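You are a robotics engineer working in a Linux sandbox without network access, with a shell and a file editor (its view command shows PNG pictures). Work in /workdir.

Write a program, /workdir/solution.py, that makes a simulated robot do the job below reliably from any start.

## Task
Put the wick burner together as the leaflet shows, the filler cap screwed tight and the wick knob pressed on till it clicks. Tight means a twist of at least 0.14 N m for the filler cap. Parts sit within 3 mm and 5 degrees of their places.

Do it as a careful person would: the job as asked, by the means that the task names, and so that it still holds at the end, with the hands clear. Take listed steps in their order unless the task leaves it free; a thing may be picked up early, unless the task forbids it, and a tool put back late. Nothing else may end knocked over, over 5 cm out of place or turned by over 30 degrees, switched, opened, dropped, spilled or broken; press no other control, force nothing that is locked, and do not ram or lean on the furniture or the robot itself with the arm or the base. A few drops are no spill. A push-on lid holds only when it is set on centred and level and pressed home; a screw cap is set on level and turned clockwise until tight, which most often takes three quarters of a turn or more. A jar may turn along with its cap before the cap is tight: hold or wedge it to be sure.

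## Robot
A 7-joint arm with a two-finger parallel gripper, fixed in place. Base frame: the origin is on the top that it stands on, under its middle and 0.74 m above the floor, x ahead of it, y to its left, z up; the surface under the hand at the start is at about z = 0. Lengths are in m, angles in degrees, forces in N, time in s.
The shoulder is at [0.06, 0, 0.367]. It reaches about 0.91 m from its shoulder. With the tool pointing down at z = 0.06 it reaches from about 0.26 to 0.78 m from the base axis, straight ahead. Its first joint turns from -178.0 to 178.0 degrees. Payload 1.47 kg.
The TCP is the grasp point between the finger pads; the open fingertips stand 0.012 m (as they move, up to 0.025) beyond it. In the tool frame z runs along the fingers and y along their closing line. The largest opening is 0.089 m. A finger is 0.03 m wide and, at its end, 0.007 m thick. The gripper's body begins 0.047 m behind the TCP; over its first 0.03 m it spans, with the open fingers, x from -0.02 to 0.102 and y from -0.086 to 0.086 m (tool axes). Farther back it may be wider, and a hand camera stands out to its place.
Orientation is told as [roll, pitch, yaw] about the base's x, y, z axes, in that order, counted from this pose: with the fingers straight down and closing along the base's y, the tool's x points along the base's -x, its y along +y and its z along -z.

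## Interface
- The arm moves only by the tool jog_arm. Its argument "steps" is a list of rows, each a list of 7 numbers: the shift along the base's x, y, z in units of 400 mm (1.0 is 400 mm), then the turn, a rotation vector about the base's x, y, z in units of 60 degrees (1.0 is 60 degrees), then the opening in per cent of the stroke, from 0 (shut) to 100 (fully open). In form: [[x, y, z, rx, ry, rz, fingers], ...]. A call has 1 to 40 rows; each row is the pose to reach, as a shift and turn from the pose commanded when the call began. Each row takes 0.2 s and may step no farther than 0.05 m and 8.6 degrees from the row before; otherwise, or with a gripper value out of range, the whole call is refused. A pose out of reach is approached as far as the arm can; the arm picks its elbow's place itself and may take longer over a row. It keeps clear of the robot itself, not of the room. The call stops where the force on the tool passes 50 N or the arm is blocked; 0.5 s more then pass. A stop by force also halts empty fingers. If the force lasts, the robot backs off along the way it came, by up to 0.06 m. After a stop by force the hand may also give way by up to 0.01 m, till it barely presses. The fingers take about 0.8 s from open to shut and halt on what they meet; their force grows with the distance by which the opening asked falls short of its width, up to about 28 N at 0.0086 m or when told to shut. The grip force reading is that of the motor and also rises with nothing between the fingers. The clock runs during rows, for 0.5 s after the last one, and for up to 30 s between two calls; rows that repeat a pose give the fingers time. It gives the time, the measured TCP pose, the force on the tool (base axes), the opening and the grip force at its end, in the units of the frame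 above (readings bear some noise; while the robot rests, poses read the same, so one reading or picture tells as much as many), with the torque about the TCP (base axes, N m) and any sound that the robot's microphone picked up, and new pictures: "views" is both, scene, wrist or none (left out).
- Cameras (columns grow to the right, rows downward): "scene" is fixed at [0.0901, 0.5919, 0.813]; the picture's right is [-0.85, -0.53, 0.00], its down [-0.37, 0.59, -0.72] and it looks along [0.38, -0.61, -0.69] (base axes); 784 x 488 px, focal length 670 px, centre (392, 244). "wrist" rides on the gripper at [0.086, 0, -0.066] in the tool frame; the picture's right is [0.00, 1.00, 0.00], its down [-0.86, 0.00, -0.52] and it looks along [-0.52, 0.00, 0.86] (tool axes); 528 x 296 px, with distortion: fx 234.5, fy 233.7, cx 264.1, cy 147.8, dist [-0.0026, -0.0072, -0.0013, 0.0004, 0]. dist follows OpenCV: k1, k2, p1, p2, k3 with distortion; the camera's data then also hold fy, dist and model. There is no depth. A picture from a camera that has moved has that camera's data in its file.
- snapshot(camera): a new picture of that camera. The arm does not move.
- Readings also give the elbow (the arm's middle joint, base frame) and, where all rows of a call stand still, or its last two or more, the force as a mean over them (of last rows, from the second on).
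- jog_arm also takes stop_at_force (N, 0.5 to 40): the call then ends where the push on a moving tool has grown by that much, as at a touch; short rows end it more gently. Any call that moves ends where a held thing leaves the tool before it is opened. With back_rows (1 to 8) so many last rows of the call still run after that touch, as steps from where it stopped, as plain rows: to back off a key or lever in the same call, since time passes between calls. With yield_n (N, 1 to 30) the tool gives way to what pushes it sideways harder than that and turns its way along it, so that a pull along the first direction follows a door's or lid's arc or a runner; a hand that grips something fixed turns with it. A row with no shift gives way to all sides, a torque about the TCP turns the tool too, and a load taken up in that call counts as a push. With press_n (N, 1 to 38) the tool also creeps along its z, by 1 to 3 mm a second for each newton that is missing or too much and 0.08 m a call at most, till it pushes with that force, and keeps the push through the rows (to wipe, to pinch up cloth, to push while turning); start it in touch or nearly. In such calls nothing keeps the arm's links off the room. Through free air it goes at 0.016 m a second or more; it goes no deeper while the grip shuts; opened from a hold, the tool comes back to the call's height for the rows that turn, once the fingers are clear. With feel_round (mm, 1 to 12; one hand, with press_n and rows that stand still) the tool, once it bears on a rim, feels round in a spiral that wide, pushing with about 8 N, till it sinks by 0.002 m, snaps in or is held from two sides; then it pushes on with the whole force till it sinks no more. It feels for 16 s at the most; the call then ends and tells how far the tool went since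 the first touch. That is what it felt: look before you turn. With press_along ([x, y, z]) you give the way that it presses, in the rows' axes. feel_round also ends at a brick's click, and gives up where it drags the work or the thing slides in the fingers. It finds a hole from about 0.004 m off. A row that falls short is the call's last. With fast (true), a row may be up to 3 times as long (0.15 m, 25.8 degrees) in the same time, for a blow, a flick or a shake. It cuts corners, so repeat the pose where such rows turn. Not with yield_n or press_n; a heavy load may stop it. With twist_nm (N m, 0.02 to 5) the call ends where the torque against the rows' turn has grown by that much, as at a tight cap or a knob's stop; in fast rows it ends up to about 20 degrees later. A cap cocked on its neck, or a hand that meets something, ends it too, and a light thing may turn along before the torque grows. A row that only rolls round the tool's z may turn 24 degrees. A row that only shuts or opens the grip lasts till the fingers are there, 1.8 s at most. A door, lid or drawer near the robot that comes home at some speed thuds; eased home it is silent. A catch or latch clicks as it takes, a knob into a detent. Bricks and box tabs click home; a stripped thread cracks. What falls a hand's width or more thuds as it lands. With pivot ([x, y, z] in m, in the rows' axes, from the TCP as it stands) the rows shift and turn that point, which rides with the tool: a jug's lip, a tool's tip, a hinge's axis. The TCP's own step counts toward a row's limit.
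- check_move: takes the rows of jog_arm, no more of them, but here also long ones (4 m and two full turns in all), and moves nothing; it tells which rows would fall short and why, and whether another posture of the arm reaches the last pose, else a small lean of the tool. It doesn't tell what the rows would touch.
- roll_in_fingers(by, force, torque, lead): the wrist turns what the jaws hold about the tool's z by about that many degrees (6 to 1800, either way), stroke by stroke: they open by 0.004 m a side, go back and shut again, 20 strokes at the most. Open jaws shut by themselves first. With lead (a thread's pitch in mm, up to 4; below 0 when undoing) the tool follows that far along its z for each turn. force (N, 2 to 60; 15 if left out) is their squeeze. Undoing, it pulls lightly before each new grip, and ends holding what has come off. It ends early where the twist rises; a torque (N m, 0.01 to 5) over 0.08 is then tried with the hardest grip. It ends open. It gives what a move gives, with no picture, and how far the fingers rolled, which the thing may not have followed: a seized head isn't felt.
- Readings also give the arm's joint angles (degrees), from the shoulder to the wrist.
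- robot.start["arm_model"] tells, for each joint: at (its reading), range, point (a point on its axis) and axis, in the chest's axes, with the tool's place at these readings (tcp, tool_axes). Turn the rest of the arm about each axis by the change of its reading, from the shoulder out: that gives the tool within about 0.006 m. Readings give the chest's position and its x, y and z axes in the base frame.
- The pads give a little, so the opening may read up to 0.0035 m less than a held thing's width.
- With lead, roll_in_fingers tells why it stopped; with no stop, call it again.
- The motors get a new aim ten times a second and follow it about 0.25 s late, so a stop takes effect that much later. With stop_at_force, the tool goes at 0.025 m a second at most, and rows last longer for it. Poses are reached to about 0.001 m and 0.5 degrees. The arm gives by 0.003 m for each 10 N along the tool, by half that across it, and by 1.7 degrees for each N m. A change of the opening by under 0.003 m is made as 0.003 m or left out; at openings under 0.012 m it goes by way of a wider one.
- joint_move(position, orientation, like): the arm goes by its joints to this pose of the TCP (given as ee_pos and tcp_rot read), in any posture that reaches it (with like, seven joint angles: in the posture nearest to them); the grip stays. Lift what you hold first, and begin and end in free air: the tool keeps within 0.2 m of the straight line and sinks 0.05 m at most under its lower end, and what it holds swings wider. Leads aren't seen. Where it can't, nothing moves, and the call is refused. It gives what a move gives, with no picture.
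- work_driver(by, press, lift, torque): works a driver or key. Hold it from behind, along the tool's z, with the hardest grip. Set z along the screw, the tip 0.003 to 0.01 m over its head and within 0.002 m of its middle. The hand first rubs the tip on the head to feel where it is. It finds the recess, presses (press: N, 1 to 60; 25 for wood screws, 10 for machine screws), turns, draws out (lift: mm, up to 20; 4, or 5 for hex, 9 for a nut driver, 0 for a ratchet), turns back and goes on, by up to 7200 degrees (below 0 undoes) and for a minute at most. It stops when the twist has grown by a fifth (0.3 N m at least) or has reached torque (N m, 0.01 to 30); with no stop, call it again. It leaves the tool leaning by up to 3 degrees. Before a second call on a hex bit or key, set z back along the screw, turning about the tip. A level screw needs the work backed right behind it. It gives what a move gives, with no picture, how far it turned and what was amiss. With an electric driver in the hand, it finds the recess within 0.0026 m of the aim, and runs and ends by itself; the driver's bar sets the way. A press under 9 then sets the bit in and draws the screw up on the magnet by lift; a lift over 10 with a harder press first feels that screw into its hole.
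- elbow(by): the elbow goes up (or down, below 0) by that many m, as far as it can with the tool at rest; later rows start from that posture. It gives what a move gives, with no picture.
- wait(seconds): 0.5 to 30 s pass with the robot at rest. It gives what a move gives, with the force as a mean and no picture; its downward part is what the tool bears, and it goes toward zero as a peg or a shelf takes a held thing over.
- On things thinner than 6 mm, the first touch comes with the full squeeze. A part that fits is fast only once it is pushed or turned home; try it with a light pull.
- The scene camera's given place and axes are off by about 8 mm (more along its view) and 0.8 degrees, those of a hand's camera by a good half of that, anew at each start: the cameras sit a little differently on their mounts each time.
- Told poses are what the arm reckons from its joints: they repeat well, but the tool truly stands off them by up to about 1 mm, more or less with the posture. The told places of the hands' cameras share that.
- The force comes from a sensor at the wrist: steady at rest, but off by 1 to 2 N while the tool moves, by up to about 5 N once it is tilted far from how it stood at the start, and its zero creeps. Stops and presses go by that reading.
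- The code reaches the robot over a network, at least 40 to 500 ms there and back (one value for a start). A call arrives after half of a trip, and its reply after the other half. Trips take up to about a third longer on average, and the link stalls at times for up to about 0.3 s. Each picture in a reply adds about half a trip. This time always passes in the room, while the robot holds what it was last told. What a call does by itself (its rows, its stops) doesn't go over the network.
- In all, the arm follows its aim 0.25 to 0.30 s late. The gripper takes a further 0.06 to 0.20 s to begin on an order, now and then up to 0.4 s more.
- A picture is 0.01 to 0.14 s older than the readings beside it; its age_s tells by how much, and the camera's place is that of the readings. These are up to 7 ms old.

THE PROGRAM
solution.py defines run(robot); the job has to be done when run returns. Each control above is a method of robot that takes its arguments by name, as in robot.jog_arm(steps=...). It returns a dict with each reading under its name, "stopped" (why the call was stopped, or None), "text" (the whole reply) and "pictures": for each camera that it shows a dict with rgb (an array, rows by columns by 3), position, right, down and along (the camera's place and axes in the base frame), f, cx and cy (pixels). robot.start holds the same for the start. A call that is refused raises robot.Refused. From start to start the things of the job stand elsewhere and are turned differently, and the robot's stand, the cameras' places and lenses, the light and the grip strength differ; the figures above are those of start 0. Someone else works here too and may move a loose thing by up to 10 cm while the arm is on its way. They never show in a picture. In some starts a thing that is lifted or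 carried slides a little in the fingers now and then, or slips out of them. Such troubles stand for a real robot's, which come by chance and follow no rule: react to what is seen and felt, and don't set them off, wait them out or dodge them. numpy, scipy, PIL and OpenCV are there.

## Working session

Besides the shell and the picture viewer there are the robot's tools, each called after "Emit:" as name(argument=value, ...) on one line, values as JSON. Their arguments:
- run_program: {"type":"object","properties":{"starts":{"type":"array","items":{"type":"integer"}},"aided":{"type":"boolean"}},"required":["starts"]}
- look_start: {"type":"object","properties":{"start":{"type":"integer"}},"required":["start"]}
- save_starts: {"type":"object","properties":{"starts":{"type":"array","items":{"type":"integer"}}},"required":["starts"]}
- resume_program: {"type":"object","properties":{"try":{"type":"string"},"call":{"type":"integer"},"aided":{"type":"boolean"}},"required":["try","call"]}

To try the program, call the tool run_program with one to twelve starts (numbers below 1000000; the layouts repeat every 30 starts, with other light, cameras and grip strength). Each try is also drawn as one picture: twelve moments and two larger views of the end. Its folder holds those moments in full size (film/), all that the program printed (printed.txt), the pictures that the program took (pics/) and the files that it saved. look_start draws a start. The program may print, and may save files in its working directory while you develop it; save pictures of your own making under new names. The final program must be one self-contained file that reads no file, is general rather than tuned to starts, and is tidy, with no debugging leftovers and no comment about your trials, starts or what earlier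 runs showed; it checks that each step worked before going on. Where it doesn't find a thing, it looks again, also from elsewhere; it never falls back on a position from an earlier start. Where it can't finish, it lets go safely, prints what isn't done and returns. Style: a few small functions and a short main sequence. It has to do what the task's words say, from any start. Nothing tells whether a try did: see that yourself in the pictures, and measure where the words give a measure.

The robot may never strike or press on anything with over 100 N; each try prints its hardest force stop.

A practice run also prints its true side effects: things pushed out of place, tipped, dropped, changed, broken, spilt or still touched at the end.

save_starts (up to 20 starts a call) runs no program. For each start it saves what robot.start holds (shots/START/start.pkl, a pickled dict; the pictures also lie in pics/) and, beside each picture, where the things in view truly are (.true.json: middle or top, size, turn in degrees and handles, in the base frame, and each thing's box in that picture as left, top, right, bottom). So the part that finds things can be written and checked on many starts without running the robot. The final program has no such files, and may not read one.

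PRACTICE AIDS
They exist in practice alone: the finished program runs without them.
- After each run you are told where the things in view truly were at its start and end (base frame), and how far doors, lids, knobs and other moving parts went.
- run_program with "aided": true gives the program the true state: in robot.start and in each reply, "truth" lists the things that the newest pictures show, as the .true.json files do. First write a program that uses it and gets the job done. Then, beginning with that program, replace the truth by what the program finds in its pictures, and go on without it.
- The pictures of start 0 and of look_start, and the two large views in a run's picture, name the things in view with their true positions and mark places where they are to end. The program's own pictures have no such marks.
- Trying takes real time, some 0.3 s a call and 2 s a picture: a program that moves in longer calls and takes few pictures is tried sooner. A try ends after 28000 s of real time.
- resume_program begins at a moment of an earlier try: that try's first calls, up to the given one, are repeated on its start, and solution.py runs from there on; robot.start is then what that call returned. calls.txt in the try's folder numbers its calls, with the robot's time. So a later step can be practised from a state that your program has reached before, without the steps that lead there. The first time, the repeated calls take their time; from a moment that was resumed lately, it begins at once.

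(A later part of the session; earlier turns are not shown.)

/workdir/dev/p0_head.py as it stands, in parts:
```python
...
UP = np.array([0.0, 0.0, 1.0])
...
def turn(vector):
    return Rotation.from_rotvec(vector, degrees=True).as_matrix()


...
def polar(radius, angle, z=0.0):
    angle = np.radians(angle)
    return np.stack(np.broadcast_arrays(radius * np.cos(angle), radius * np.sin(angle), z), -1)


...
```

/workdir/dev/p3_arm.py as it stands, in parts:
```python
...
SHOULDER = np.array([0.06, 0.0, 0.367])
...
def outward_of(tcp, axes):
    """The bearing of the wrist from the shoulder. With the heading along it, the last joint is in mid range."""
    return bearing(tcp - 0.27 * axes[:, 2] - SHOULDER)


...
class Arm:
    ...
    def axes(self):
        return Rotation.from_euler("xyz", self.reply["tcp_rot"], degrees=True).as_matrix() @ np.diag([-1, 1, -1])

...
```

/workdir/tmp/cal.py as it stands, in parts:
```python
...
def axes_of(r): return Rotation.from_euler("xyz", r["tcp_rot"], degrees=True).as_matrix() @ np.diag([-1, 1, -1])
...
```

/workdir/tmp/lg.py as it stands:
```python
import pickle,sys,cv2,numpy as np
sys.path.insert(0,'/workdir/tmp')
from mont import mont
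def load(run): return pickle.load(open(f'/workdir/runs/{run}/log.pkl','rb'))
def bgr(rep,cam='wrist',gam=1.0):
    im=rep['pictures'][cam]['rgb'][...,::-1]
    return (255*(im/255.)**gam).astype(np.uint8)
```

```bash
cd /workdir && cut -c1-170 runs/019_start31/notes.txt | sed -n '1,48p'; echo ...; grep -n "=====" runs/019_start31/notes.txt; sed -n '/===== wick 6/,$p' runs/019_start31/notes.txt | cut -c1-200 | head -20; tail -1 runs/019_start31/notes.txt
```

```text
#6 t10 view 0.69 [ 0.5228 -0.0896  0.0128 -0.5719 -0.2805 88.7833]
#8 t14 view 0.76 [ 0.5165 -0.0846  0.0048  0.0099 -0.3527 88.9114]
#10 t19 view 0.76 [ 0.5129 -0.0916  0.0006  0.3454 -0.1201 88.856 ]
#13 t26 view 0.72 [ 0.5136 -0.0929  0.0004 -0.3412 -0.039  89.0169]
#16 t32 view 0.71 [ 0.5132 -0.0932  0.     -0.2407  0.4429 88.9774]
#16 t32 calibrated [ 0.5133 -0.0925 88.9642  0.0045 -0.0011  0.0147 -0.3143  0.0552 -0.0456] 0.9852502223523345
#16 t32 tank calibrated [ 0.513 -0.092  0.   ] true-est [-0.3 -0.5  0. ] tilt 0 yaw 179.0 [ 0.  0. 89.] 
#27 t50 leaflet 0.23 [ 0.73  -0.546  0.   ] true-est [-265.8  127.7    0. ] tilt 0 yaw 179.0 [  0.   0. -32.] (old)
#27 t50 wind shield scan 0.81 [ 0.286 -0.167  0.   ] true-est [-0.6 -0.7  0. ] tilt 0 yaw 179.0 [ 0.   0.  90.6] 
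#28 t50 chose #0 of 35 twist -4 lean 0 room 20.0
#30 t62 wind shield above 0.80 [ 0.286 -0.168  0.   ] true-est [-1.  -0.5  0. ] tilt 0 yaw 179.0 [ 0.   0.  90.3] 
#30 t62 wick holder scan 0.39 [0.293 0.036 0.   ] true-est [-0.3 -0.2  0. ] tilt 0 yaw -176.0 [  -0.    -0.  -175.6] 
#31 t62 chose #0 of 34 twist 7 lean 0 room 20.0
#33 t71 wick holder above 0.40 [0.297 0.036 0.   ] true-est [-3.8 -0.4  0. ] tilt 0 yaw -176.0 [  -0.    -0.  -175.6] 
#33 t71 pan support scan 0.66 [ 0.861 -0.172  0.   ] true-est [-4.  -7.1  0. ] tilt 0 yaw 151.0 [ 0.  0. 61.] 
#34 t71 chose #0 of 8 twist 1 lean 30 room 20.0
#36 t82 pan support above 0.57 [ 0.861 -0.172  0.   ] true-est [-4.  -7.1  0. ] tilt 0 yaw 151.0 [ 0.  0. 61.] 
#36 t82 wide sleeve scan 0.48 [ 0.682 -0.084  0.   ] true-est [-0.8 -1.2  0. ] tilt 0 yaw -179.0 [ 0.   0.  91.5] 
#37 t82 chose #0 of 31 twist 50 lean 0 room 20.0
#39 t93 wide sleeve above 0.44 [ 0.682 -0.084  0.   ] true-est [-0.6 -1.   0. ] tilt 0 yaw -179.0 [ 0.   0.  92.4] 
#39 t93 narrow sleeve scan 0.44 [0.571 0.088 0.   ] true-est [-0.1 -1.2  0. ] tilt 0 yaw -163.0 [ 0.  0. 89.] 
#40 t93 chose #0 of 39 twist 7 lean 0 room 20.0
#42 t102 narrow sleeve above 0.57 [0.571 0.088 0.   ] true-est [-0.1 -1.   0. ] tilt 0 yaw -163.0 [ 0.  0. 89.] 
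#42 t102 flame spreader scan 0.77 [0.705 0.091 0.   ] true-est [ 0.1 -0.2  0. ] tilt 0 yaw -155.0 [ 0.  0. 89.] 
#43 t102 chose #0 of 27 twist 64 lean 0 room 20.0
#45 t107 flame spreader above 0.69 [0.705 0.091 0.   ] true-est [ 0.2 -0.5  0. ] tilt 0 yaw -155.0 [ 0.  0. 89.] 
#45 t107 filler cap scan 0.84 [0.732 0.001 0.   ] true-est [-0.5  0.8  0. ] tilt 0 yaw -176.0 [ 0.   0.  84.2] 
#46 t107 chose #0 of 24 twist 72 lean 0 room 20.0
#48 t111 filler cap above 0.75 [0.731 0.003 0.   ] true-est [-0.4 -1.4  0. ] tilt 0 yaw -176.0 [ 0.   0.  84.2] 
#48 t111 wick knob scan 0.66 [ 0.233 -0.064  0.   ] true-est [-0.3  0.4  0. ] tilt 0 yaw -158.0 [ 0.   0.  89.3] 
#49 t111 chose #0 of 29 twist 6 lean 0 room 20.0
#51 t117 wick knob above 0.54 [ 0.234 -0.063  0.   ] true-est [-0.7 -1.4  0. ] tilt 0 yaw -158.0 [ 0.   0.  88.6] 
#51 t117 ===== wick 1
#54 t120 chose #0 of 34 twist 7 lean 0 room 20.0
#56 t122 wick holder above 0.39 [0.3   0.037 0.   ] true-est [-7.5 -0.8  0. ] tilt 0 yaw -176.0 [  -0.    -0.  -175.6] 
#57 t122 chose #0 of 209 twist -2 lean 0 room 3.0
#59 t126 wick 1 look 0.57 [0.327 0.057 0.004] true-est [-0.4 -0.7  0. ] tilt 0 yaw -176.0 [ 0.   0.  -9.9] 
#62 t131 gap 0.0136 [-0.3, 0.3, 0.0]
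#65 t134 wick 1 lifted by grip [0.328 0.057 0.084] true-est [ 0.   0.5 -0.6] tilt 1 yaw -175.0 [ 0.3  0.1 -9.9] 
#66 t134 chose #0 of 39 twist 0 lean 0 room 20.0
#68 t138 tank above 0.44 [ 0.514 -0.093  0.   ] true-est [-0.6 -0.4  0. ] tilt 0 yaw 179.0 [ 0.   0.  88.8] 
#69 t138 chose #0 of 14 twist -3 lean 0 room 1.9
#71 t141 wick 1 hover by grip [ 0.497 -0.063  0.159] true-est [-0.4  0.2 -0.4] tilt 1 yaw 173.0 [ -0.1   0.  -21.2] 
#71 t141 tank hover 0.73 [ 0.513 -0.093  0.   ] true-est [-0.1 -0.4  0. ] tilt 0 yaw 179.0 [ 0.   0.  88.8] 
#73 t143 wick 1 close by grip [ 0.498 -0.064  0.095] true-est [-1.1 -0.1 -0.2] tilt 1 yaw 173.0 [ -0.   -0.6 -21.2] 
#73 t143 tank close 0.71 [ 0.513 -0.093  0.   ] true-est [ 0.3 -0.4  0. ] tilt 0 yaw 179.0 [ 0.   0.  88.9] 
#75 t151    ! ["stopped in row 27: the force on the tool changed by as much as was asked; the commanded pose now lies on the row's line, as far along as the tool got"]
#75 t151 foot above seat 0.0 [0.2, 0.2, 0.5]
...
33:#51 t117 ===== wick 1
51:#80 t155 ===== wick 2
69:#109 t193 ===== wick 3
87:#138 t231 ===== wick 4
105:#167 t270 ===== wick 5
123:#196 t308 ===== wick 6
#196 t308 ===== wick 6
#199 t311 chose #0 of 33 twist 7 lean 0 room 20.0
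#201 t314 wick holder above 0.38 [0.3   0.039 0.   ] true-est [-7.3 -1.6  0. ] tilt 0 yaw -175.0 [  -0.    -0.  -174.9] 
#202 t314 chose #0 of 170 twist -5 lean 0 room 3.0
#204 t317 wick 6 look 0.62 [0.259 0.017 0.004] true-est [-0.6 -0.7  0. ] tilt 0 yaw -175.0 [0.  0.  1.3] 
#205 t318    ! ["out of reach, approached as far as the arm can: row 1 (row 1: the arm would meet the robot's body; short by 0.021 m and 1.0 degrees)"]
#206 t319    ! ["out of reach, approached as far as the arm can: row 2 (row 2: the arm would meet the robot's body; short by 0.006 m and 0.0 degrees)"]
#206 t319 TROUBLE wick 6 the fingers met something
#207 t319 wick 6 trouble [0.259 0.017 0.004] true-est [-0.6 -0.7  0. ] tilt 0 yaw -175.0 [0.  0.  1.3] 
#211 t325 chose #0 of 34 twist 7 lean 0 room 20.0
#213 t328 wick holder above 0.38 [0.301 0.039 0.   ] true-est [-8.  -1.8  0. ] tilt 0 yaw -175.0 [  -0.    -0.  -175.2] 
#214 t328 chose #0 of 174 twist -5 lean 0 room 3.0
#216 t331 wick 6 look 0.66 [0.258 0.017 0.004] true-est [-0.4 -0.7 -0. ] tilt 0 yaw -175.0 [ 0.  0. 13.] 
#217 t332    ! ["out of reach, approached as far as the arm can: row 1 (row 1: the arm would meet the robot's body; short by 0.014 m and 4.0 degrees)"]
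#218 t333    ! ["out of reach, approached as far as the arm can: row 1 (row 1: the arm would meet the robot's body; short by 0.004 m and 0.0 degrees)"]
#218 t333 TROUBLE wick 6 the fingers met something
#219 t333 wick 6 trouble [0.258 0.017 0.004] true-est [-0.4 -0.7 -0. ] tilt 0 yaw -175.0 [ 0.  0. 13.] 
#223 t339 chose #0 of 34 twist 7 lean 0 room 20.0
#225 t343 wick holder above 0.38 [0.301 0.039 0.   ] true-est [-7.9 -1.5  0. ] tilt 0 yaw -175.0 [  -0.    -0.  -175.2] 
#226 t343 chose #0 of 172 twist -5 lean 0 room 3.0
#256 t377 cpu 54
```

```bash
cd /workdir && grep -E "^#(20[0-9]|17[4-9]) " runs/019_start31/moves.txt | cut -c1-200; grep -E "done|seated|foot above|tank close|hover by" runs/019_start31/notes.txt | cut -c1-130; python - <<'E'
import json,glob
for f in glob.glob('/workdir/shots/0/pics/*.true.json'):
    for t in json.load(open(f))['things']:
        if 'holder' in t['name']: print(t)
E
```

```text
#174 jog_ t=280 [0.2953, 0.0191, 0.1295] [-0.1, 0.1, 179.9] F [0.2, 0.0, -0.5] T [0.0, 0.04, 0.02] gap 0.024 0.0 J [-2.6, -19.2, 10.2, 175.9, 8.6, 23.1, -0.8]  
#176 jog_ t=281 [0.2955, 0.0188, 0.084] [-0.1, -0.1, 175.1] F [0.5, 0.0, -0.1] T [0.0, 0.08, 0.02] gap 0.024 0.1 J [-7.0, -1.9, 12.9, 175.0, 4.4, 7.0, 6.4]  
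#177 jog_ t=283 [0.2946, 0.0183, 0.0494] [0.3, 0.3, 175.2] F [0.3, 0.1, -0.5] T [-0.01, 0.05, 0.02] gap 0.024 0.0 J [8.9, 11.9, -11.2, 172.5, -24.1, -4.9, 26.9] {'stop_at_force': 4} 
#178 jog_ t=285 [0.2946, 0.0183, 0.0494] [0.3, 0.3, 175.2] F [0.5, 0.1, -0.5] T [-0.01, 0.07, 0.02] gap 0.0136 27.3 J [8.9, 11.9, -11.2, 172.5, -24.1, -4.9, 26.9]  
#179 jog_ t=286 [0.2939, 0.0196, 0.0786] [0.0, -0.1, 175.2] F [0.3, 0.2, -0.8] T [-0.02, 0.06, 0.01] gap 0.0132 26.6 J [-15.6, -0.1, 20.6, 175.1, 0.8, 5.1, 9.1]  
#200 jog_ t=314 [0.3737, 0.0644, 0.2966] [-0.1, -0.1, -161.5] F [0.5, 0.1, -0.3] T [-0.02, 0.09, 0.02] gap 0.02 0.1 J [2.3, -28.0, 8.6, 148.2, 4.7, 59.8, -11.0]  
#203 jog_ t=317 [0.2654, 0.0171, 0.1284] [0.3, 0.0, -179.8] F [0.6, 0.2, -0.3] T [-0.04, 0.11, 0.02] gap 0.024 0.0 J [-8.8, -27.9, 23.7, 181.0, 23.9, 27.0, -9.3]  
#205 jog_ t=318 [0.2655, 0.0171, 0.1276] [0.3, 0.0, -179.8] F [0.6, 0.5, -0.3] T [-0.07, 0.11, 0.01] gap 0.024 0.0 J [-8.8, -27.4, 23.7, 181.0, 23.9, 26.5, -9.4]  ["out of reach, approached as far as 
#206 jog_ t=319 [0.2653, 0.0173, 0.1254] [0.3, 0.0, -179.8] F [0.5, 0.3, -0.4] T [-0.05, 0.09, 0.02] gap 0.024 0.0 J [-8.8, -26.5, 23.8, 181.0, 24.0, 25.5, -9.4] {'stop_at_force': 4} ["out of reach, a
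#208 jog_ t=322 [0.265, 0.0163, 0.1856] [0.2, 0.1, -179.8] F [0.4, 0.3, -0.7] T [-0.04, 0.07, 0.01] gap 0.024 0.0 J [-9.4, -47.5, 20.5, 178.2, 19.6, 49.1, -8.5]  
#209 jog_ t=323 [0.2649, 0.0175, 0.3603] [0.3, 0.1, -179.8] F [0.3, 0.4, -0.6] T [-0.05, 0.06, 0.01] gap 0.024 0.0 J [-14.6, -59.5, 13.1, 153.7, 11.0, 85.1, -9.0]  
#71 t141 wick 1 hover by grip [ 0.497 -0.063  0.159] true-est [-0.4  0.2 -0.4] tilt 1 yaw 173.0 [ -0.1   0.  -21.2] 
#73 t143 tank close 0.71 [ 0.513 -0.093  0.   ] true-est [ 0.3 -0.4  0. ] tilt 0 yaw 179.0 [ 0.   0.  88.9] 
#75 t151 foot above seat 0.0 [0.2, 0.2, 0.5]
#76 t151 wick 1 seated by grip [ 0.497 -0.064  0.06 ] true-est [-0.3 -0.5 -0. ] tilt 0 yaw 173.0 [  0.    0.1 -21.3] 
#80 t155 wick 1 done 0.73 off 0.3 [ 0.497 -0.063  0.06 ] true-est [-0.1 -0.6  0. ] tilt 0 yaw 173.0 [  0.    0.  -17.6] 
#100 t179 wick 2 hover by grip [ 0.48  -0.092  0.16 ] true-est [-0.2 -0.   0.1] tilt 1 yaw 177.0 [ -0.1   0.1 -21.5] 
#102 t181 tank close 0.68 [ 0.513 -0.093  0.   ] true-est [-0.4 -0.3  0. ] tilt 0 yaw 179.0 [ 0.   0.  88.8] 
#104 t188 foot above seat 0.1 [-0.3, -0.2, 0.5]
#105 t188 wick 2 seated by grip [ 0.48  -0.092  0.06 ] true-est [-0.  -0.1 -0.1] tilt 1 yaw 178.0 [ -0.1   0.5 -21.1] 
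#109 t193 wick 2 done 0.72 off 0.9 [ 0.48  -0.091  0.06 ] true-est [-0.1 -0.7  0. ] tilt 0 yaw 178.0 [  0.    0.  -23.6] 
#129 t218 wick 3 hover by grip [ 0.496 -0.12   0.16 ] true-est [ 0.1 -0.8 -0.7] tilt 0 yaw 132.0 [  0.4   0.1 -41.1] 
#131 t220 tank close 0.64 [ 0.513 -0.093  0.   ] true-est [ 0.  -0.4  0. ] tilt 0 yaw 179.0 [ 0.   0.  88.8] 
#133 t227 foot above seat 0.4 [-0.4, 0.5, 0.4]
#134 t227 wick 3 seated by grip [ 0.496 -0.121  0.06 ] true-est [-0.2 -0.1 -0.4] tilt 0 yaw 132.0 [  0.1  -0.1 -41.1] 
#138 t231 wick 3 done 0.66 off 0.8 [ 0.496 -0.12   0.06 ] true-est [-0.3 -0.8  0. ] tilt 0 yaw 132.0 [  0.    0.  -41.2] 
#158 t257 wick 4 hover by grip [ 0.529 -0.122  0.16 ] true-est [ 0.3  0.2 -0.5] tilt 1 yaw -137.0 [-0.   0.4 28.5] 
#160 t259 tank close 0.63 [ 0.513 -0.093  0.   ] true-est [ 0.1 -0.3  0. ] tilt 0 yaw 179.0 [ 0.   0.  88.8] 
#162 t266 foot above seat 1.0 [0.0, -0.3, 0.2]
#163 t266 wick 4 seated by grip [ 0.528 -0.121  0.061] true-est [-0.5 -0.   0. ] tilt 0 yaw -136.0 [ 0.  -0.1 28.9] 
#167 t270 wick 4 done 0.65 off 0.7 [ 0.529 -0.121  0.06 ] true-est [-0.6 -0.4  0. ] tilt 0 yaw -136.0 [ 0.   0.  12.5] 
#187 t294 wick 5 hover by grip [ 0.546 -0.093  0.159] true-est [-0.5 -0.2 -0.2] tilt 1 yaw -171.0 [ 0.1  0.1 -1.6] 
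#189 t296 tank close 0.61 [ 0.513 -0.092  0.   ] true-est [ 0.1 -0.6  0. ] tilt 0 yaw 179.0 [ 0.   0.  88.9] 
#191 t304 foot above seat 0.2 [0.4, -0.1, 0.0]
#192 t304 wick 5 seated by grip [ 0.546 -0.093  0.06 ] true-est [ 0.2  0.3 -0.2] tilt 0 yaw -171.0 [ 0.1  0.1 -1.1] 
#196 t308 wick 5 done 0.72 off 0.4 [ 0.546 -0.093  0.06 ] true-est [ 0.1 -0.2  0. ] tilt 0 yaw -170.0 [ 0.   0.  -3.6] 
{'name': 'wick holder', 'centre': [0.333, 0.083, 0.011], 'size': [0.112, 0.076, 0.022], 'yaw': -174.0, 'tilt': 0, 'foot_top_z': [0.0, 0.022], 'box': [266, -6, 333, 25]}
{'name': 'wick holder', 'centre': [0.333, 0.083, 0.011], 'size': [0.112, 0.076, 0.022], 'yaw': -174.0, 'tilt': 0, 'foot_top_z': [0.0, 0.022], 'box': [377, 334, 471, 410]}
```

```bash
cd /workdir && python - <<'E'
import pickle,numpy as np
np.set_printoptions(suppress=True,precision=4)
s=pickle.load(open('shots/3/start.pkl','rb')); m=s['arm_model']
J=m['joints'] if 'joints' in m else m
print({k:(v if k!='joints' else '') for k,v in m.items()})
P=[np.array(j['point']) for j in m['joints']]; A=[np.array(j['axis']) for j in m['joints']]
tcp=np.array(m['tcp']); z=A[6]
print([j['range'] for j in m['joints']])
print('L1',np.linalg.norm(P[3]-P[1]),'L2',np.linalg.norm(P[5]-P[3]),'tool',(tcp-P[5])@z,np.linalg.norm(np.cross(tcp-P[5],z)),P[1])
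E
cat > tmp/k1.py <<'E'
__name__='x'; exec(open('/workdir/tmp/cal.py').read())
import re
def posture(tcp, axes):
    out = polar(1, outward_of(tcp, axes))
    across = np.cross(axes[:, 2], np.cross(out, UP))
    wrist = tcp - 0.269 * axes[:, 2] - 0.076 * across / np.linalg.norm(across) - SHOULDER
    span = np.linalg.norm(wrist)
    upper = np.arccos(wrist[2] / span) - np.arccos(np.clip((span ** 2 - 0.0347) / (0.5954 * span), -1, 1))
    fore = wrist - 0.2977 * (np.sin(upper) * out + np.cos(upper) * UP)
    fore = turn(12.75 * np.cross(UP, out)) @ fore / np.linalg.norm(fore)
    return span, np.degrees(upper) - 10.2, np.degrees(np.arccos(fore @ axes[:, 2]))
n=0
for l in open('/workdir/runs/019_start31/moves.txt'):
    v=[eval(x) for x in re.findall(r'\[[-0-9., ]+\]',l)]
    r={'ee_pos':v[0],'tcp_rot':v[1]}; J=v[4]; n+=1
    if n%9==0 or J[3]>172 and n%2: print(np.round(posture(np.array(v[0]),axes_of(r)),3),J)
E
python tmp/k1.py
```

```text
{'at': [36.97, -9.29, 2.23, 135.02, 0.24, 54.2, -141.21], 'range': [[-175.0, 175.0], [-116.0, 118.0], [-175.0, 175.0], [-3.0, 181.0], [-175.0, 175.0], [-95.0, 178.0], [-175.0, 175.0]], 'point': [[0.06, 0.0, 0.0], [0.06, 0.0, 0.0], [0.0222, -0.0285, 0.2892], [0.0623, 0.0043, 0.2977], [0.3135, 0.2079, 0.1605], [0.3135, 0.2079, 0.1605], [0.3728, 0.2556, 0.0636]], 'axis': [[0.0, 0.0, 1.0], [-0.6015, 0.7989, 0.0], [-0.129, -0.0971, 0.9869], [-0.6317, 0.7752, -0.0063], [0.6316, 0.5099, -0.584], [-0.6298, 0.7767, -0.0029], [0.0028, -0.0015, -1.0]], 'slides': [False, False, False, False, False, False, False], 'tcp': [0.3732, 0.2554, -0.0862], 'tool_axes': [[-1.0, -0.0042, -0.0028], [-0.0042, 1.0, -0.0015], [0.0028, -0.0015, -1.0]]}
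[ 0.559 28.509 67.326] [-40.8, 1.3, 22.2, 125.3, 5.7, 53.2, 88.7]
[ 0.442  0.69  61.776] [50.8, -34.8, -35.6, 147.7, -22.0, 63.5, 12.0]
[ 0.444  1.139 61.888] [3.0, -27.8, 7.7, 148.2, 4.2, 59.6, -10.9]
[ 0.516 33.936 47.588] [-14.5, 13.6, 6.2, 135.4, -3.6, 30.5, 6.0]
[ 0.322  5.475 30.412] [3.1, -16.8, 12.9, 174.1, 10.1, 22.7, -3.8]
[ 0.316 18.807 15.528] [15.7, 11.8, -8.0, 172.5, -18.3, -4.7, 29.5]
[ 0.314 13.137 20.891] [-3.6, 0.1, 17.2, 174.7, 1.6, 5.1, 15.4]
[ 0.505 33.294 45.053] [-20.2, 13.8, 7.5, 137.8, -3.9, 28.0, 1.8]
[ 0.279  7.72  19.353] [3.7, -6.7, 19.8, 180.9, 21.7, 5.7, -19.9]
[ 0.282 15.306 12.346] [4.2, 10.9, 17.6, 178.3, 21.3, -9.4, -20.6]
[ 0.278 -1.626 28.337] [36.3, -31.4, -37.5, 181.0, -38.6, 30.4, 16.3]
[ 0.528 39.868 45.53 ] [32.8, 30.6, -46.2, 130.2, 40.5, 34.2, -13.0]
[ 0.351 23.024 19.053] [1.4, 14.1, -0.3, 166.4, -12.1, -0.4, 23.0]
[ 0.56  45.878 50.359] [-18.4, 24.9, 3.8, 125.3, -3.2, 29.9, -41.2]
[ 0.313 12.224 21.866] [-7.0, -1.9, 12.9, 175.0, 4.4, 7.0, 6.4]
[ 0.314 18.618 15.339] [8.9, 11.9, -11.2, 172.5, -24.1, -4.9, 26.9]
[ 0.313  3.938 30.21 ] [-13.1, -20.1, 24.9, 175.4, 20.7, 24.4, -3.2]
[ 0.569 44.459 54.273] [-25.3, 22.5, 14.6, 123.4, -10.7, 34.5, -2.0]
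[ 0.284 -0.591 28.742] [-8.8, -27.9, 23.7, 181.0, 23.9, 27.0, -9.3]
[ 0.283 -0.045 28.119] [-8.8, -26.5, 23.8, 181.0, 24.0, 25.5, -9.4]
[  0.385 -23.566  72.728] [-14.6, -59.5, 13.1, 153.7, 11.0, 85.1, -9.0]
[ 0.282  0.714 26.984] [-8.7, -24.5, 24.0, 181.2, 24.9, 23.2, -12.4]
[ 0.293 -9.465 39.279] [-9.2, -46.3, 21.0, 178.8, 20.5, 47.2, -11.2]
[ 0.448  1.869 61.787] [1.5, -27.0, 9.2, 147.5, 5.1, 59.0, -11.4]
[ 0.285 -0.488 28.898] [-4.4, -27.2, 16.2, 181.2, 16.4, 26.2, -4.8]
[ 0.283  1.673 26.382] [-8.9, -22.6, 24.2, 181.0, 24.7, 21.7, -6.5]
[ 0.283  1.657 26.377] [-8.9, -22.6, 24.2, 181.0, 24.7, 21.7, -6.5]
[ 0.283  0.962 27.179] [-8.4, -24.1, 23.1, 181.0, 23.7, 23.3, -11.1]
[ 0.292 -9.193 39.036] [-9.5, -46.0, 21.5, 178.9, 21.0, 47.0, -11.2]
[ 0.285 -0.226 28.924] [-5.2, -27.0, 17.3, 181.0, 18.1, 26.3, -6.1]
[ 0.283  1.065 27.157] [-9.0, -24.1, 23.6, 181.0, 24.8, 23.4, -7.7]
[ 0.294 -9.208 39.385] [-9.3, -46.0, 20.8, 178.6, 20.6, 47.4, -6.3]Traceback (most recent call last):
  File "<stdin>", line 6, in <module>
KeyError: 'joints'
```

```bash
cd /workdir && cat build.sh && wc -l dev/*.py && cat dev/p0_head.py dev/p1_shapes.py dev/p1b_parts.py
```

```text
#!/bin/sh
cd /workdir; cat dev/p0_head.py dev/p1_shapes.py dev/p1b_parts.py dev/p2_vision.py dev/p3_arm.py dev/p4_job.py dev/p5_steps.py dev/devlog.py dev/${1:-main}.py > solution.py; python -m pyflakes solution.py 2>/dev/null; python -c "exec(open('/workdir/solution.py').read())"
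   42 dev/base.py
   36 dev/devlog.py
   17 dev/e1.py
   17 dev/e10.py
   26 dev/e2.py
   40 dev/e3.py
   27 dev/e4.py
   25 dev/e5.py
   18 dev/e6.py
   15 dev/e7.py
   22 dev/e8.py
   10 dev/e9.py
   14 dev/main.py
   55 dev/p0_head.py
   76 dev/p1_shapes.py
   65 dev/p1b_parts.py
  177 dev/p2_vision.py
  170 dev/p3_arm.py
  224 dev/p4_job.py
  214 dev/p5_steps.py
 1290 total
"""Assembles the wick burner in the leaflet's order: wicks, filler cap, knob, sleeves, spreader, shield, pan support.

Lengths are in m and angles in degrees. A pose is [x, y, z, rotation vector] in the base frame, with the
origin at the middle of a part's foot. The hand is aimed by its heading (the way its camera sticks out) and
its lean about the closing line (above 0 the camera rises).
"""
from collections import namedtuple
from copy import copy

import cv2
import numpy as np
from scipy.optimize import least_squares
from scipy.spatial.transform import Rotation

UP = np.array([0.0, 0.0, 1.0])


class Trouble(Exception):
    """A step did not work."""


def turn(vector):
    return Rotation.from_rotvec(vector, degrees=True).as_matrix()


def angles(matrix):
    return Rotation.from_matrix(matrix).as_rotvec(degrees=True)


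def polar(radius, angle, z=0.0):
    angle = np.radians(angle)
    return np.stack(np.broadcast_arrays(radius * np.cos(angle), radius * np.sin(angle), z), -1)


def bearing(vector):
    return np.degrees(np.arctan2(vector[1], vector[0]))


def wrap(angle, period=360):
    return (angle + period / 2) % period - period / 2


def apart(a, b):
    """Level distance."""
    return np.linalg.norm(np.asarray(a)[..., :2] - np.asarray(b)[..., :2], axis=-1)


def upright(point, yaw=0.0):
    return np.array([*point[:3], 0.0, 0.0, yaw])


def placed(points, pose):
    return np.asarray(points) @ turn(pose[3:]).T + pose[:3]


# ---------------------------------------------------------------- the things' shapes

# A solid is an upright cylinder or tube. An edge gives, for a place of the eye, points on it with their directions
# along it and outward, and the tone of which its inner side has more. A shape is searched for in steps of pitch and,
# over the period in which it repeats itself, of swing.
Solid = namedtuple("Solid", "r z0 z1 at bore", defaults=(np.zeros(3), 0.0))
Shape = namedtuple("Shape", "solids edges pitch period swing", defaults=(0.004, 1, 1))
LIGHT = np.ones(3) / 3
DARK = -LIGHT
BRASS = np.array([0.5, 0.3, -0.8])
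STEEL, IRON = LIGHT / 2 - BRASS, DARK / 4 - BRASS
RED = np.array([1.0, -1.0, 0.0])
GREEN = -RED


def rim(r, z, tone, half=0, at=np.zeros(3)):
    """A level circle; half keeps the part that faces the eye (1) or faces away (-1)."""
    outward = polar(1, np.linspace(0, 360, int(16 + 800 * r), endpoint=False))
    points = at + r * outward + z * UP
    along, tones = np.cross(UP, outward), np.tile(tone, (len(points), 1))

    def edge(eye):
        keep = half * ((eye - points) * outward).sum(1) >= 0
        return points[keep], along[keep], outward[keep], tones[keep]
    return edge


def line(start, end, outward, tone):
    count = int(3 + 150 * np.linalg.norm(end - start))
    along = (end - start) / np.linalg.norm(end - start)
    return np.linspace(start, end, count), *(np.tile(v, (count, 1)) for v in (along, outward, tone))


def border(length, width, z, tone):
    """The four edges of a level rectangle."""
    corners = np.array([(1, 1, 2), (-1, 1, 2), (-1, -1, 2), (1, -1, 2)]) * [length, width, z] / 2
    lines = [line(corners[k - 1], corners[k], polar(1, 90 * k), tone) for k in range(4)]
    parts = [np.concatenate(part) for part in zip(*lines)]
    return lambda eye: parts


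def flanks(r, z0, z1, tone, at=np.zeros(3)):
    """The two lines that bound an upright cylinder."""
    def edge(eye):
        spread = np.degrees(np.arccos(r / max(r, apart(eye, at))))
        sides = polar(1, bearing(eye - at) + np.array([-spread, spread]))
        lines = [line(at + r * side + z0 * UP, at + r * side + z1 * UP, side, tone) for side in sides]
        return [np.concatenate(part)[:None if spread else 0] for part in zip(*lines)]
    return edge


def blade(angle, r0, r1, z0, z1, thickness):
    """The two long edges of a dark, upright plate that runs along a radius."""
    sides = polar(1, angle + np.array([-90, 90]))
    lines = [[line(*(polar(np.array([r0, r1]), angle, z) + side * thickness / 2), side, DARK) for z in (z1, z0)]
             for side in sides]

    def edge(eye):
        seen = [pair[int(eye @ side > thickness / 2)] for side, pair in zip(sides, lines)]
        return [np.concatenate(part) for part in zip(*seen)]
    return edge


def moved(edge, pose):
    axes = turn(pose[3:])

    def moved_edge(eye):
        points, along, outward, tones = edge((eye - pose[:3]) @ axes)
        return points @ axes.T + pose[:3], along @ axes.T, outward @ axes.T, tones
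    return moved_edge


def solids_at(shape, pose):
    return [s._replace(at=placed(s.at, pose) * [1, 1, 0], z0=s.z0 + pose[2], z1=s.z1 + pose[2]) for s in shape.solids]


def sleeve(r, bore, height):
    return Shape([Solid(r, 0, height, bore=bore)],
                 [rim(r, height, STEEL), rim(bore, height, DARK - STEEL), flanks(r, 0.01, height - 0.005, DARK),
                  rim(r, 0, DARK, 1)], 0.003)


TUBES, POSTS = polar(0.033, np.arange(30, 360, 60)), polar(0.082, np.arange(60, 360, 120))
NECK, SPINDLE = polar(0.086, 120), polar(0.086, 0)
DRUM = Shape([Solid(0.1046, 0, 0.0492)],
             [rim(0.1056, 0.0492, GREEN, -1), rim(0.1056, 0, GREEN, 1), flanks(0.1056, 0.005, 0.045, GREEN),
              rim(0.0564, 0.06, RED)], 0.012)
TANK = Shape(
    [*DRUM.solids, Solid(0.056, 0, 0.0655, bore=0.0464), Solid(0.0182, 0, 0.068),
     Solid(0.0097, 0, 0.0643, NECK), Solid(0.003, 0, 0.07, SPINDLE),
     *(Solid(0.008, 0, 0.08, at) for at in TUBES), *(Solid(0.005, 0, 0.172, at) for at in POSTS)],
    [rim(0.1056, 0.0492, GREEN, -1), rim(0.0564, 0.0655, RED, -1), rim(0.0464, 0.0655, DARK, -1),
     rim(0.0182, 0.068, LIGHT), rim(0.0097, 0.0643, BRASS, -1, NECK), rim(0.0091, 0.0562, BRASS, 0, SPINDLE),
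     *(rim(r, 0.08, tone, 0, at) for at in TUBES for r, tone in ((0.008, LIGHT), (0.005, DARK))),
     *(flanks(0.0049, 0.06, 0.155, DARK, at) for at in POSTS)], 0.005, 360, 360)

HOLES = np.array([(x, y, 0.004) for y in (-0.018, 0.018) for x in (-0.036, 0, 0.036)])
HOLDER = Shape([Solid(0.027, 0, 0.021, at * [1, 1, 0]) for at in HOLES],
               [border(0.112, 0.076, 0.022, RED)], 0.008, 180, 15)

SLOPE = np.array([0.0295, 0, 0.1325, 0, 63.2, 0])
DRAWINGS = [(-0.069, -0.157, 0.023), (0.023, -0.155, 0.025), (0.02, -0.053, 0.025), (0.015, 0.146, 0.027),
            (0.106, -0.154, 0.024), (0.1, -0.026, 0.034), (0.099, 0.126, 0.035)]
LEAFLET = Shape(
    [Solid(0.03, 0, z, np.array([0.064 - z / 2, y, 0]))
     for y in np.linspace(-0.18, 0.18, 10) for z in np.linspace(0.04, 0.26, 6)],
    [moved(edge, SLOPE) for edge in [border(0.297, 0.42, 0, STEEL)]
     + [rim(r, 0, DARK, 0, np.array([x, y, 0])) for x, y, r in DRAWINGS]], 0.02, 360, 15)

WICK = Shape([Solid(0.0068, 0.018, 0.0316), Solid(0.0039, 0.03, 0.042)],
             [rim(0.0068, 0.0316, BRASS, -1), flanks(0.0068, 0.02, 0.0306, BRASS), rim(0.0068, 0.018, BRASS, 1),
              rim(0.0039, 0.0415, LIGHT, -1), flanks(0.0039, 0.034, 0.041, LIGHT)], 0.002)
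CAP = Shape([Solid(0.0146, 0, 0.017)],
            [rim(0.0146, 0.017, BRASS, -1), rim(0.0146, 0.001, BRASS, 1), flanks(0.0146, 0.002, 0.015, BRASS)])
KNOB = Shape([Solid(0.0128, 0, 0.018), Solid(0.011, 0, 0.021)],
             [rim(0.0125, 0.0185, IRON, -1), rim(0.0128, 0.003, IRON, 1), flanks(0.0128, 0.008, 0.017, IRON)])
SPREADER = Shape([Solid(0.0271, 0.0052, 0.0088), Solid(0.0105, 0.01, 0.024)],
                 [rim(0.0271, 0.0088, IRON, -1), rim(0.0271, 0.0052, IRON, 1)])
SHIELD = Shape([Solid(0.0619, 0, 0.098, bore=0.0586)],
               [rim(0.0619, 0.098, RED, -1), flanks(0.0613, 0.005, 0.093, RED), rim(0.0619, 0, RED, 1)], 0.008)
SUPPORT = Shape(
    [Solid(0.0762, 0, 0.0112, bore=0.0698), *(Solid(0.0086, 0, 0.012, at) for at in POSTS)],
    [rim(0.0762, 0.0112, DARK, -1), rim(0.0762, 0, DARK, 1), rim(0.0698, 0.0112, LIGHT, 1), rim(0.0698, 0, LIGHT, -1),
     *(blade(a, 0.041 if a % 120 else 0.054, 0.066, 0.0147, 0.0253, 0.0055) for a in range(0, 360, 60)),
     *(rim(0.0086, 0.012, DARK, -1, at) for at in POSTS)], 0.005, 120, 120)

# A part is gripped with the fingertips at height tip, across its middle or at its wall, which has that radius, in
# any of the directions that are step apart. Its foot meets the tank at height entry and goes on down to its seat.
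Part = namedtuple("Part", "shape tip width wall seat entry step", defaults=[10])
PARTS = {
    **{f"wick {k + 1}": Part(WICK, 0.020, 0.014, 0, at + 0.06 * UP, 0.08) for k, at in enumerate(TUBES)},
    "filler cap": Part(CAP, 0.003, 0.030, 0, NECK + 0.059 * UP, 0.0643),
    "wick knob": Part(KNOB, 0.004, 0.026, 0, SPINDLE + 0.059 * UP, 0.07),
    "narrow sleeve": Part(sleeve(0.0241, 0.0208, 0.072), 0.052, 0.048, 0, 0.058 * UP, 0.094),
    "wide sleeve": Part(sleeve(0.0446, 0.0413, 0.0776), 0.061, 0.006, 0.0416, 0.058 * UP, 0.094),
    "flame spreader": Part(SPREADER, 0.015, 0.021, 0, 0.123 * UP, 0.13),
    "wind shield": Part(SHIELD, 0.081, 0.005, 0.0593, 0.052 * UP, 0.0655),
    "pan support": Part(SUPPORT, 0.004, 0.026, 0.0627, 0.16 * UP, 0.172, 120),
}
```

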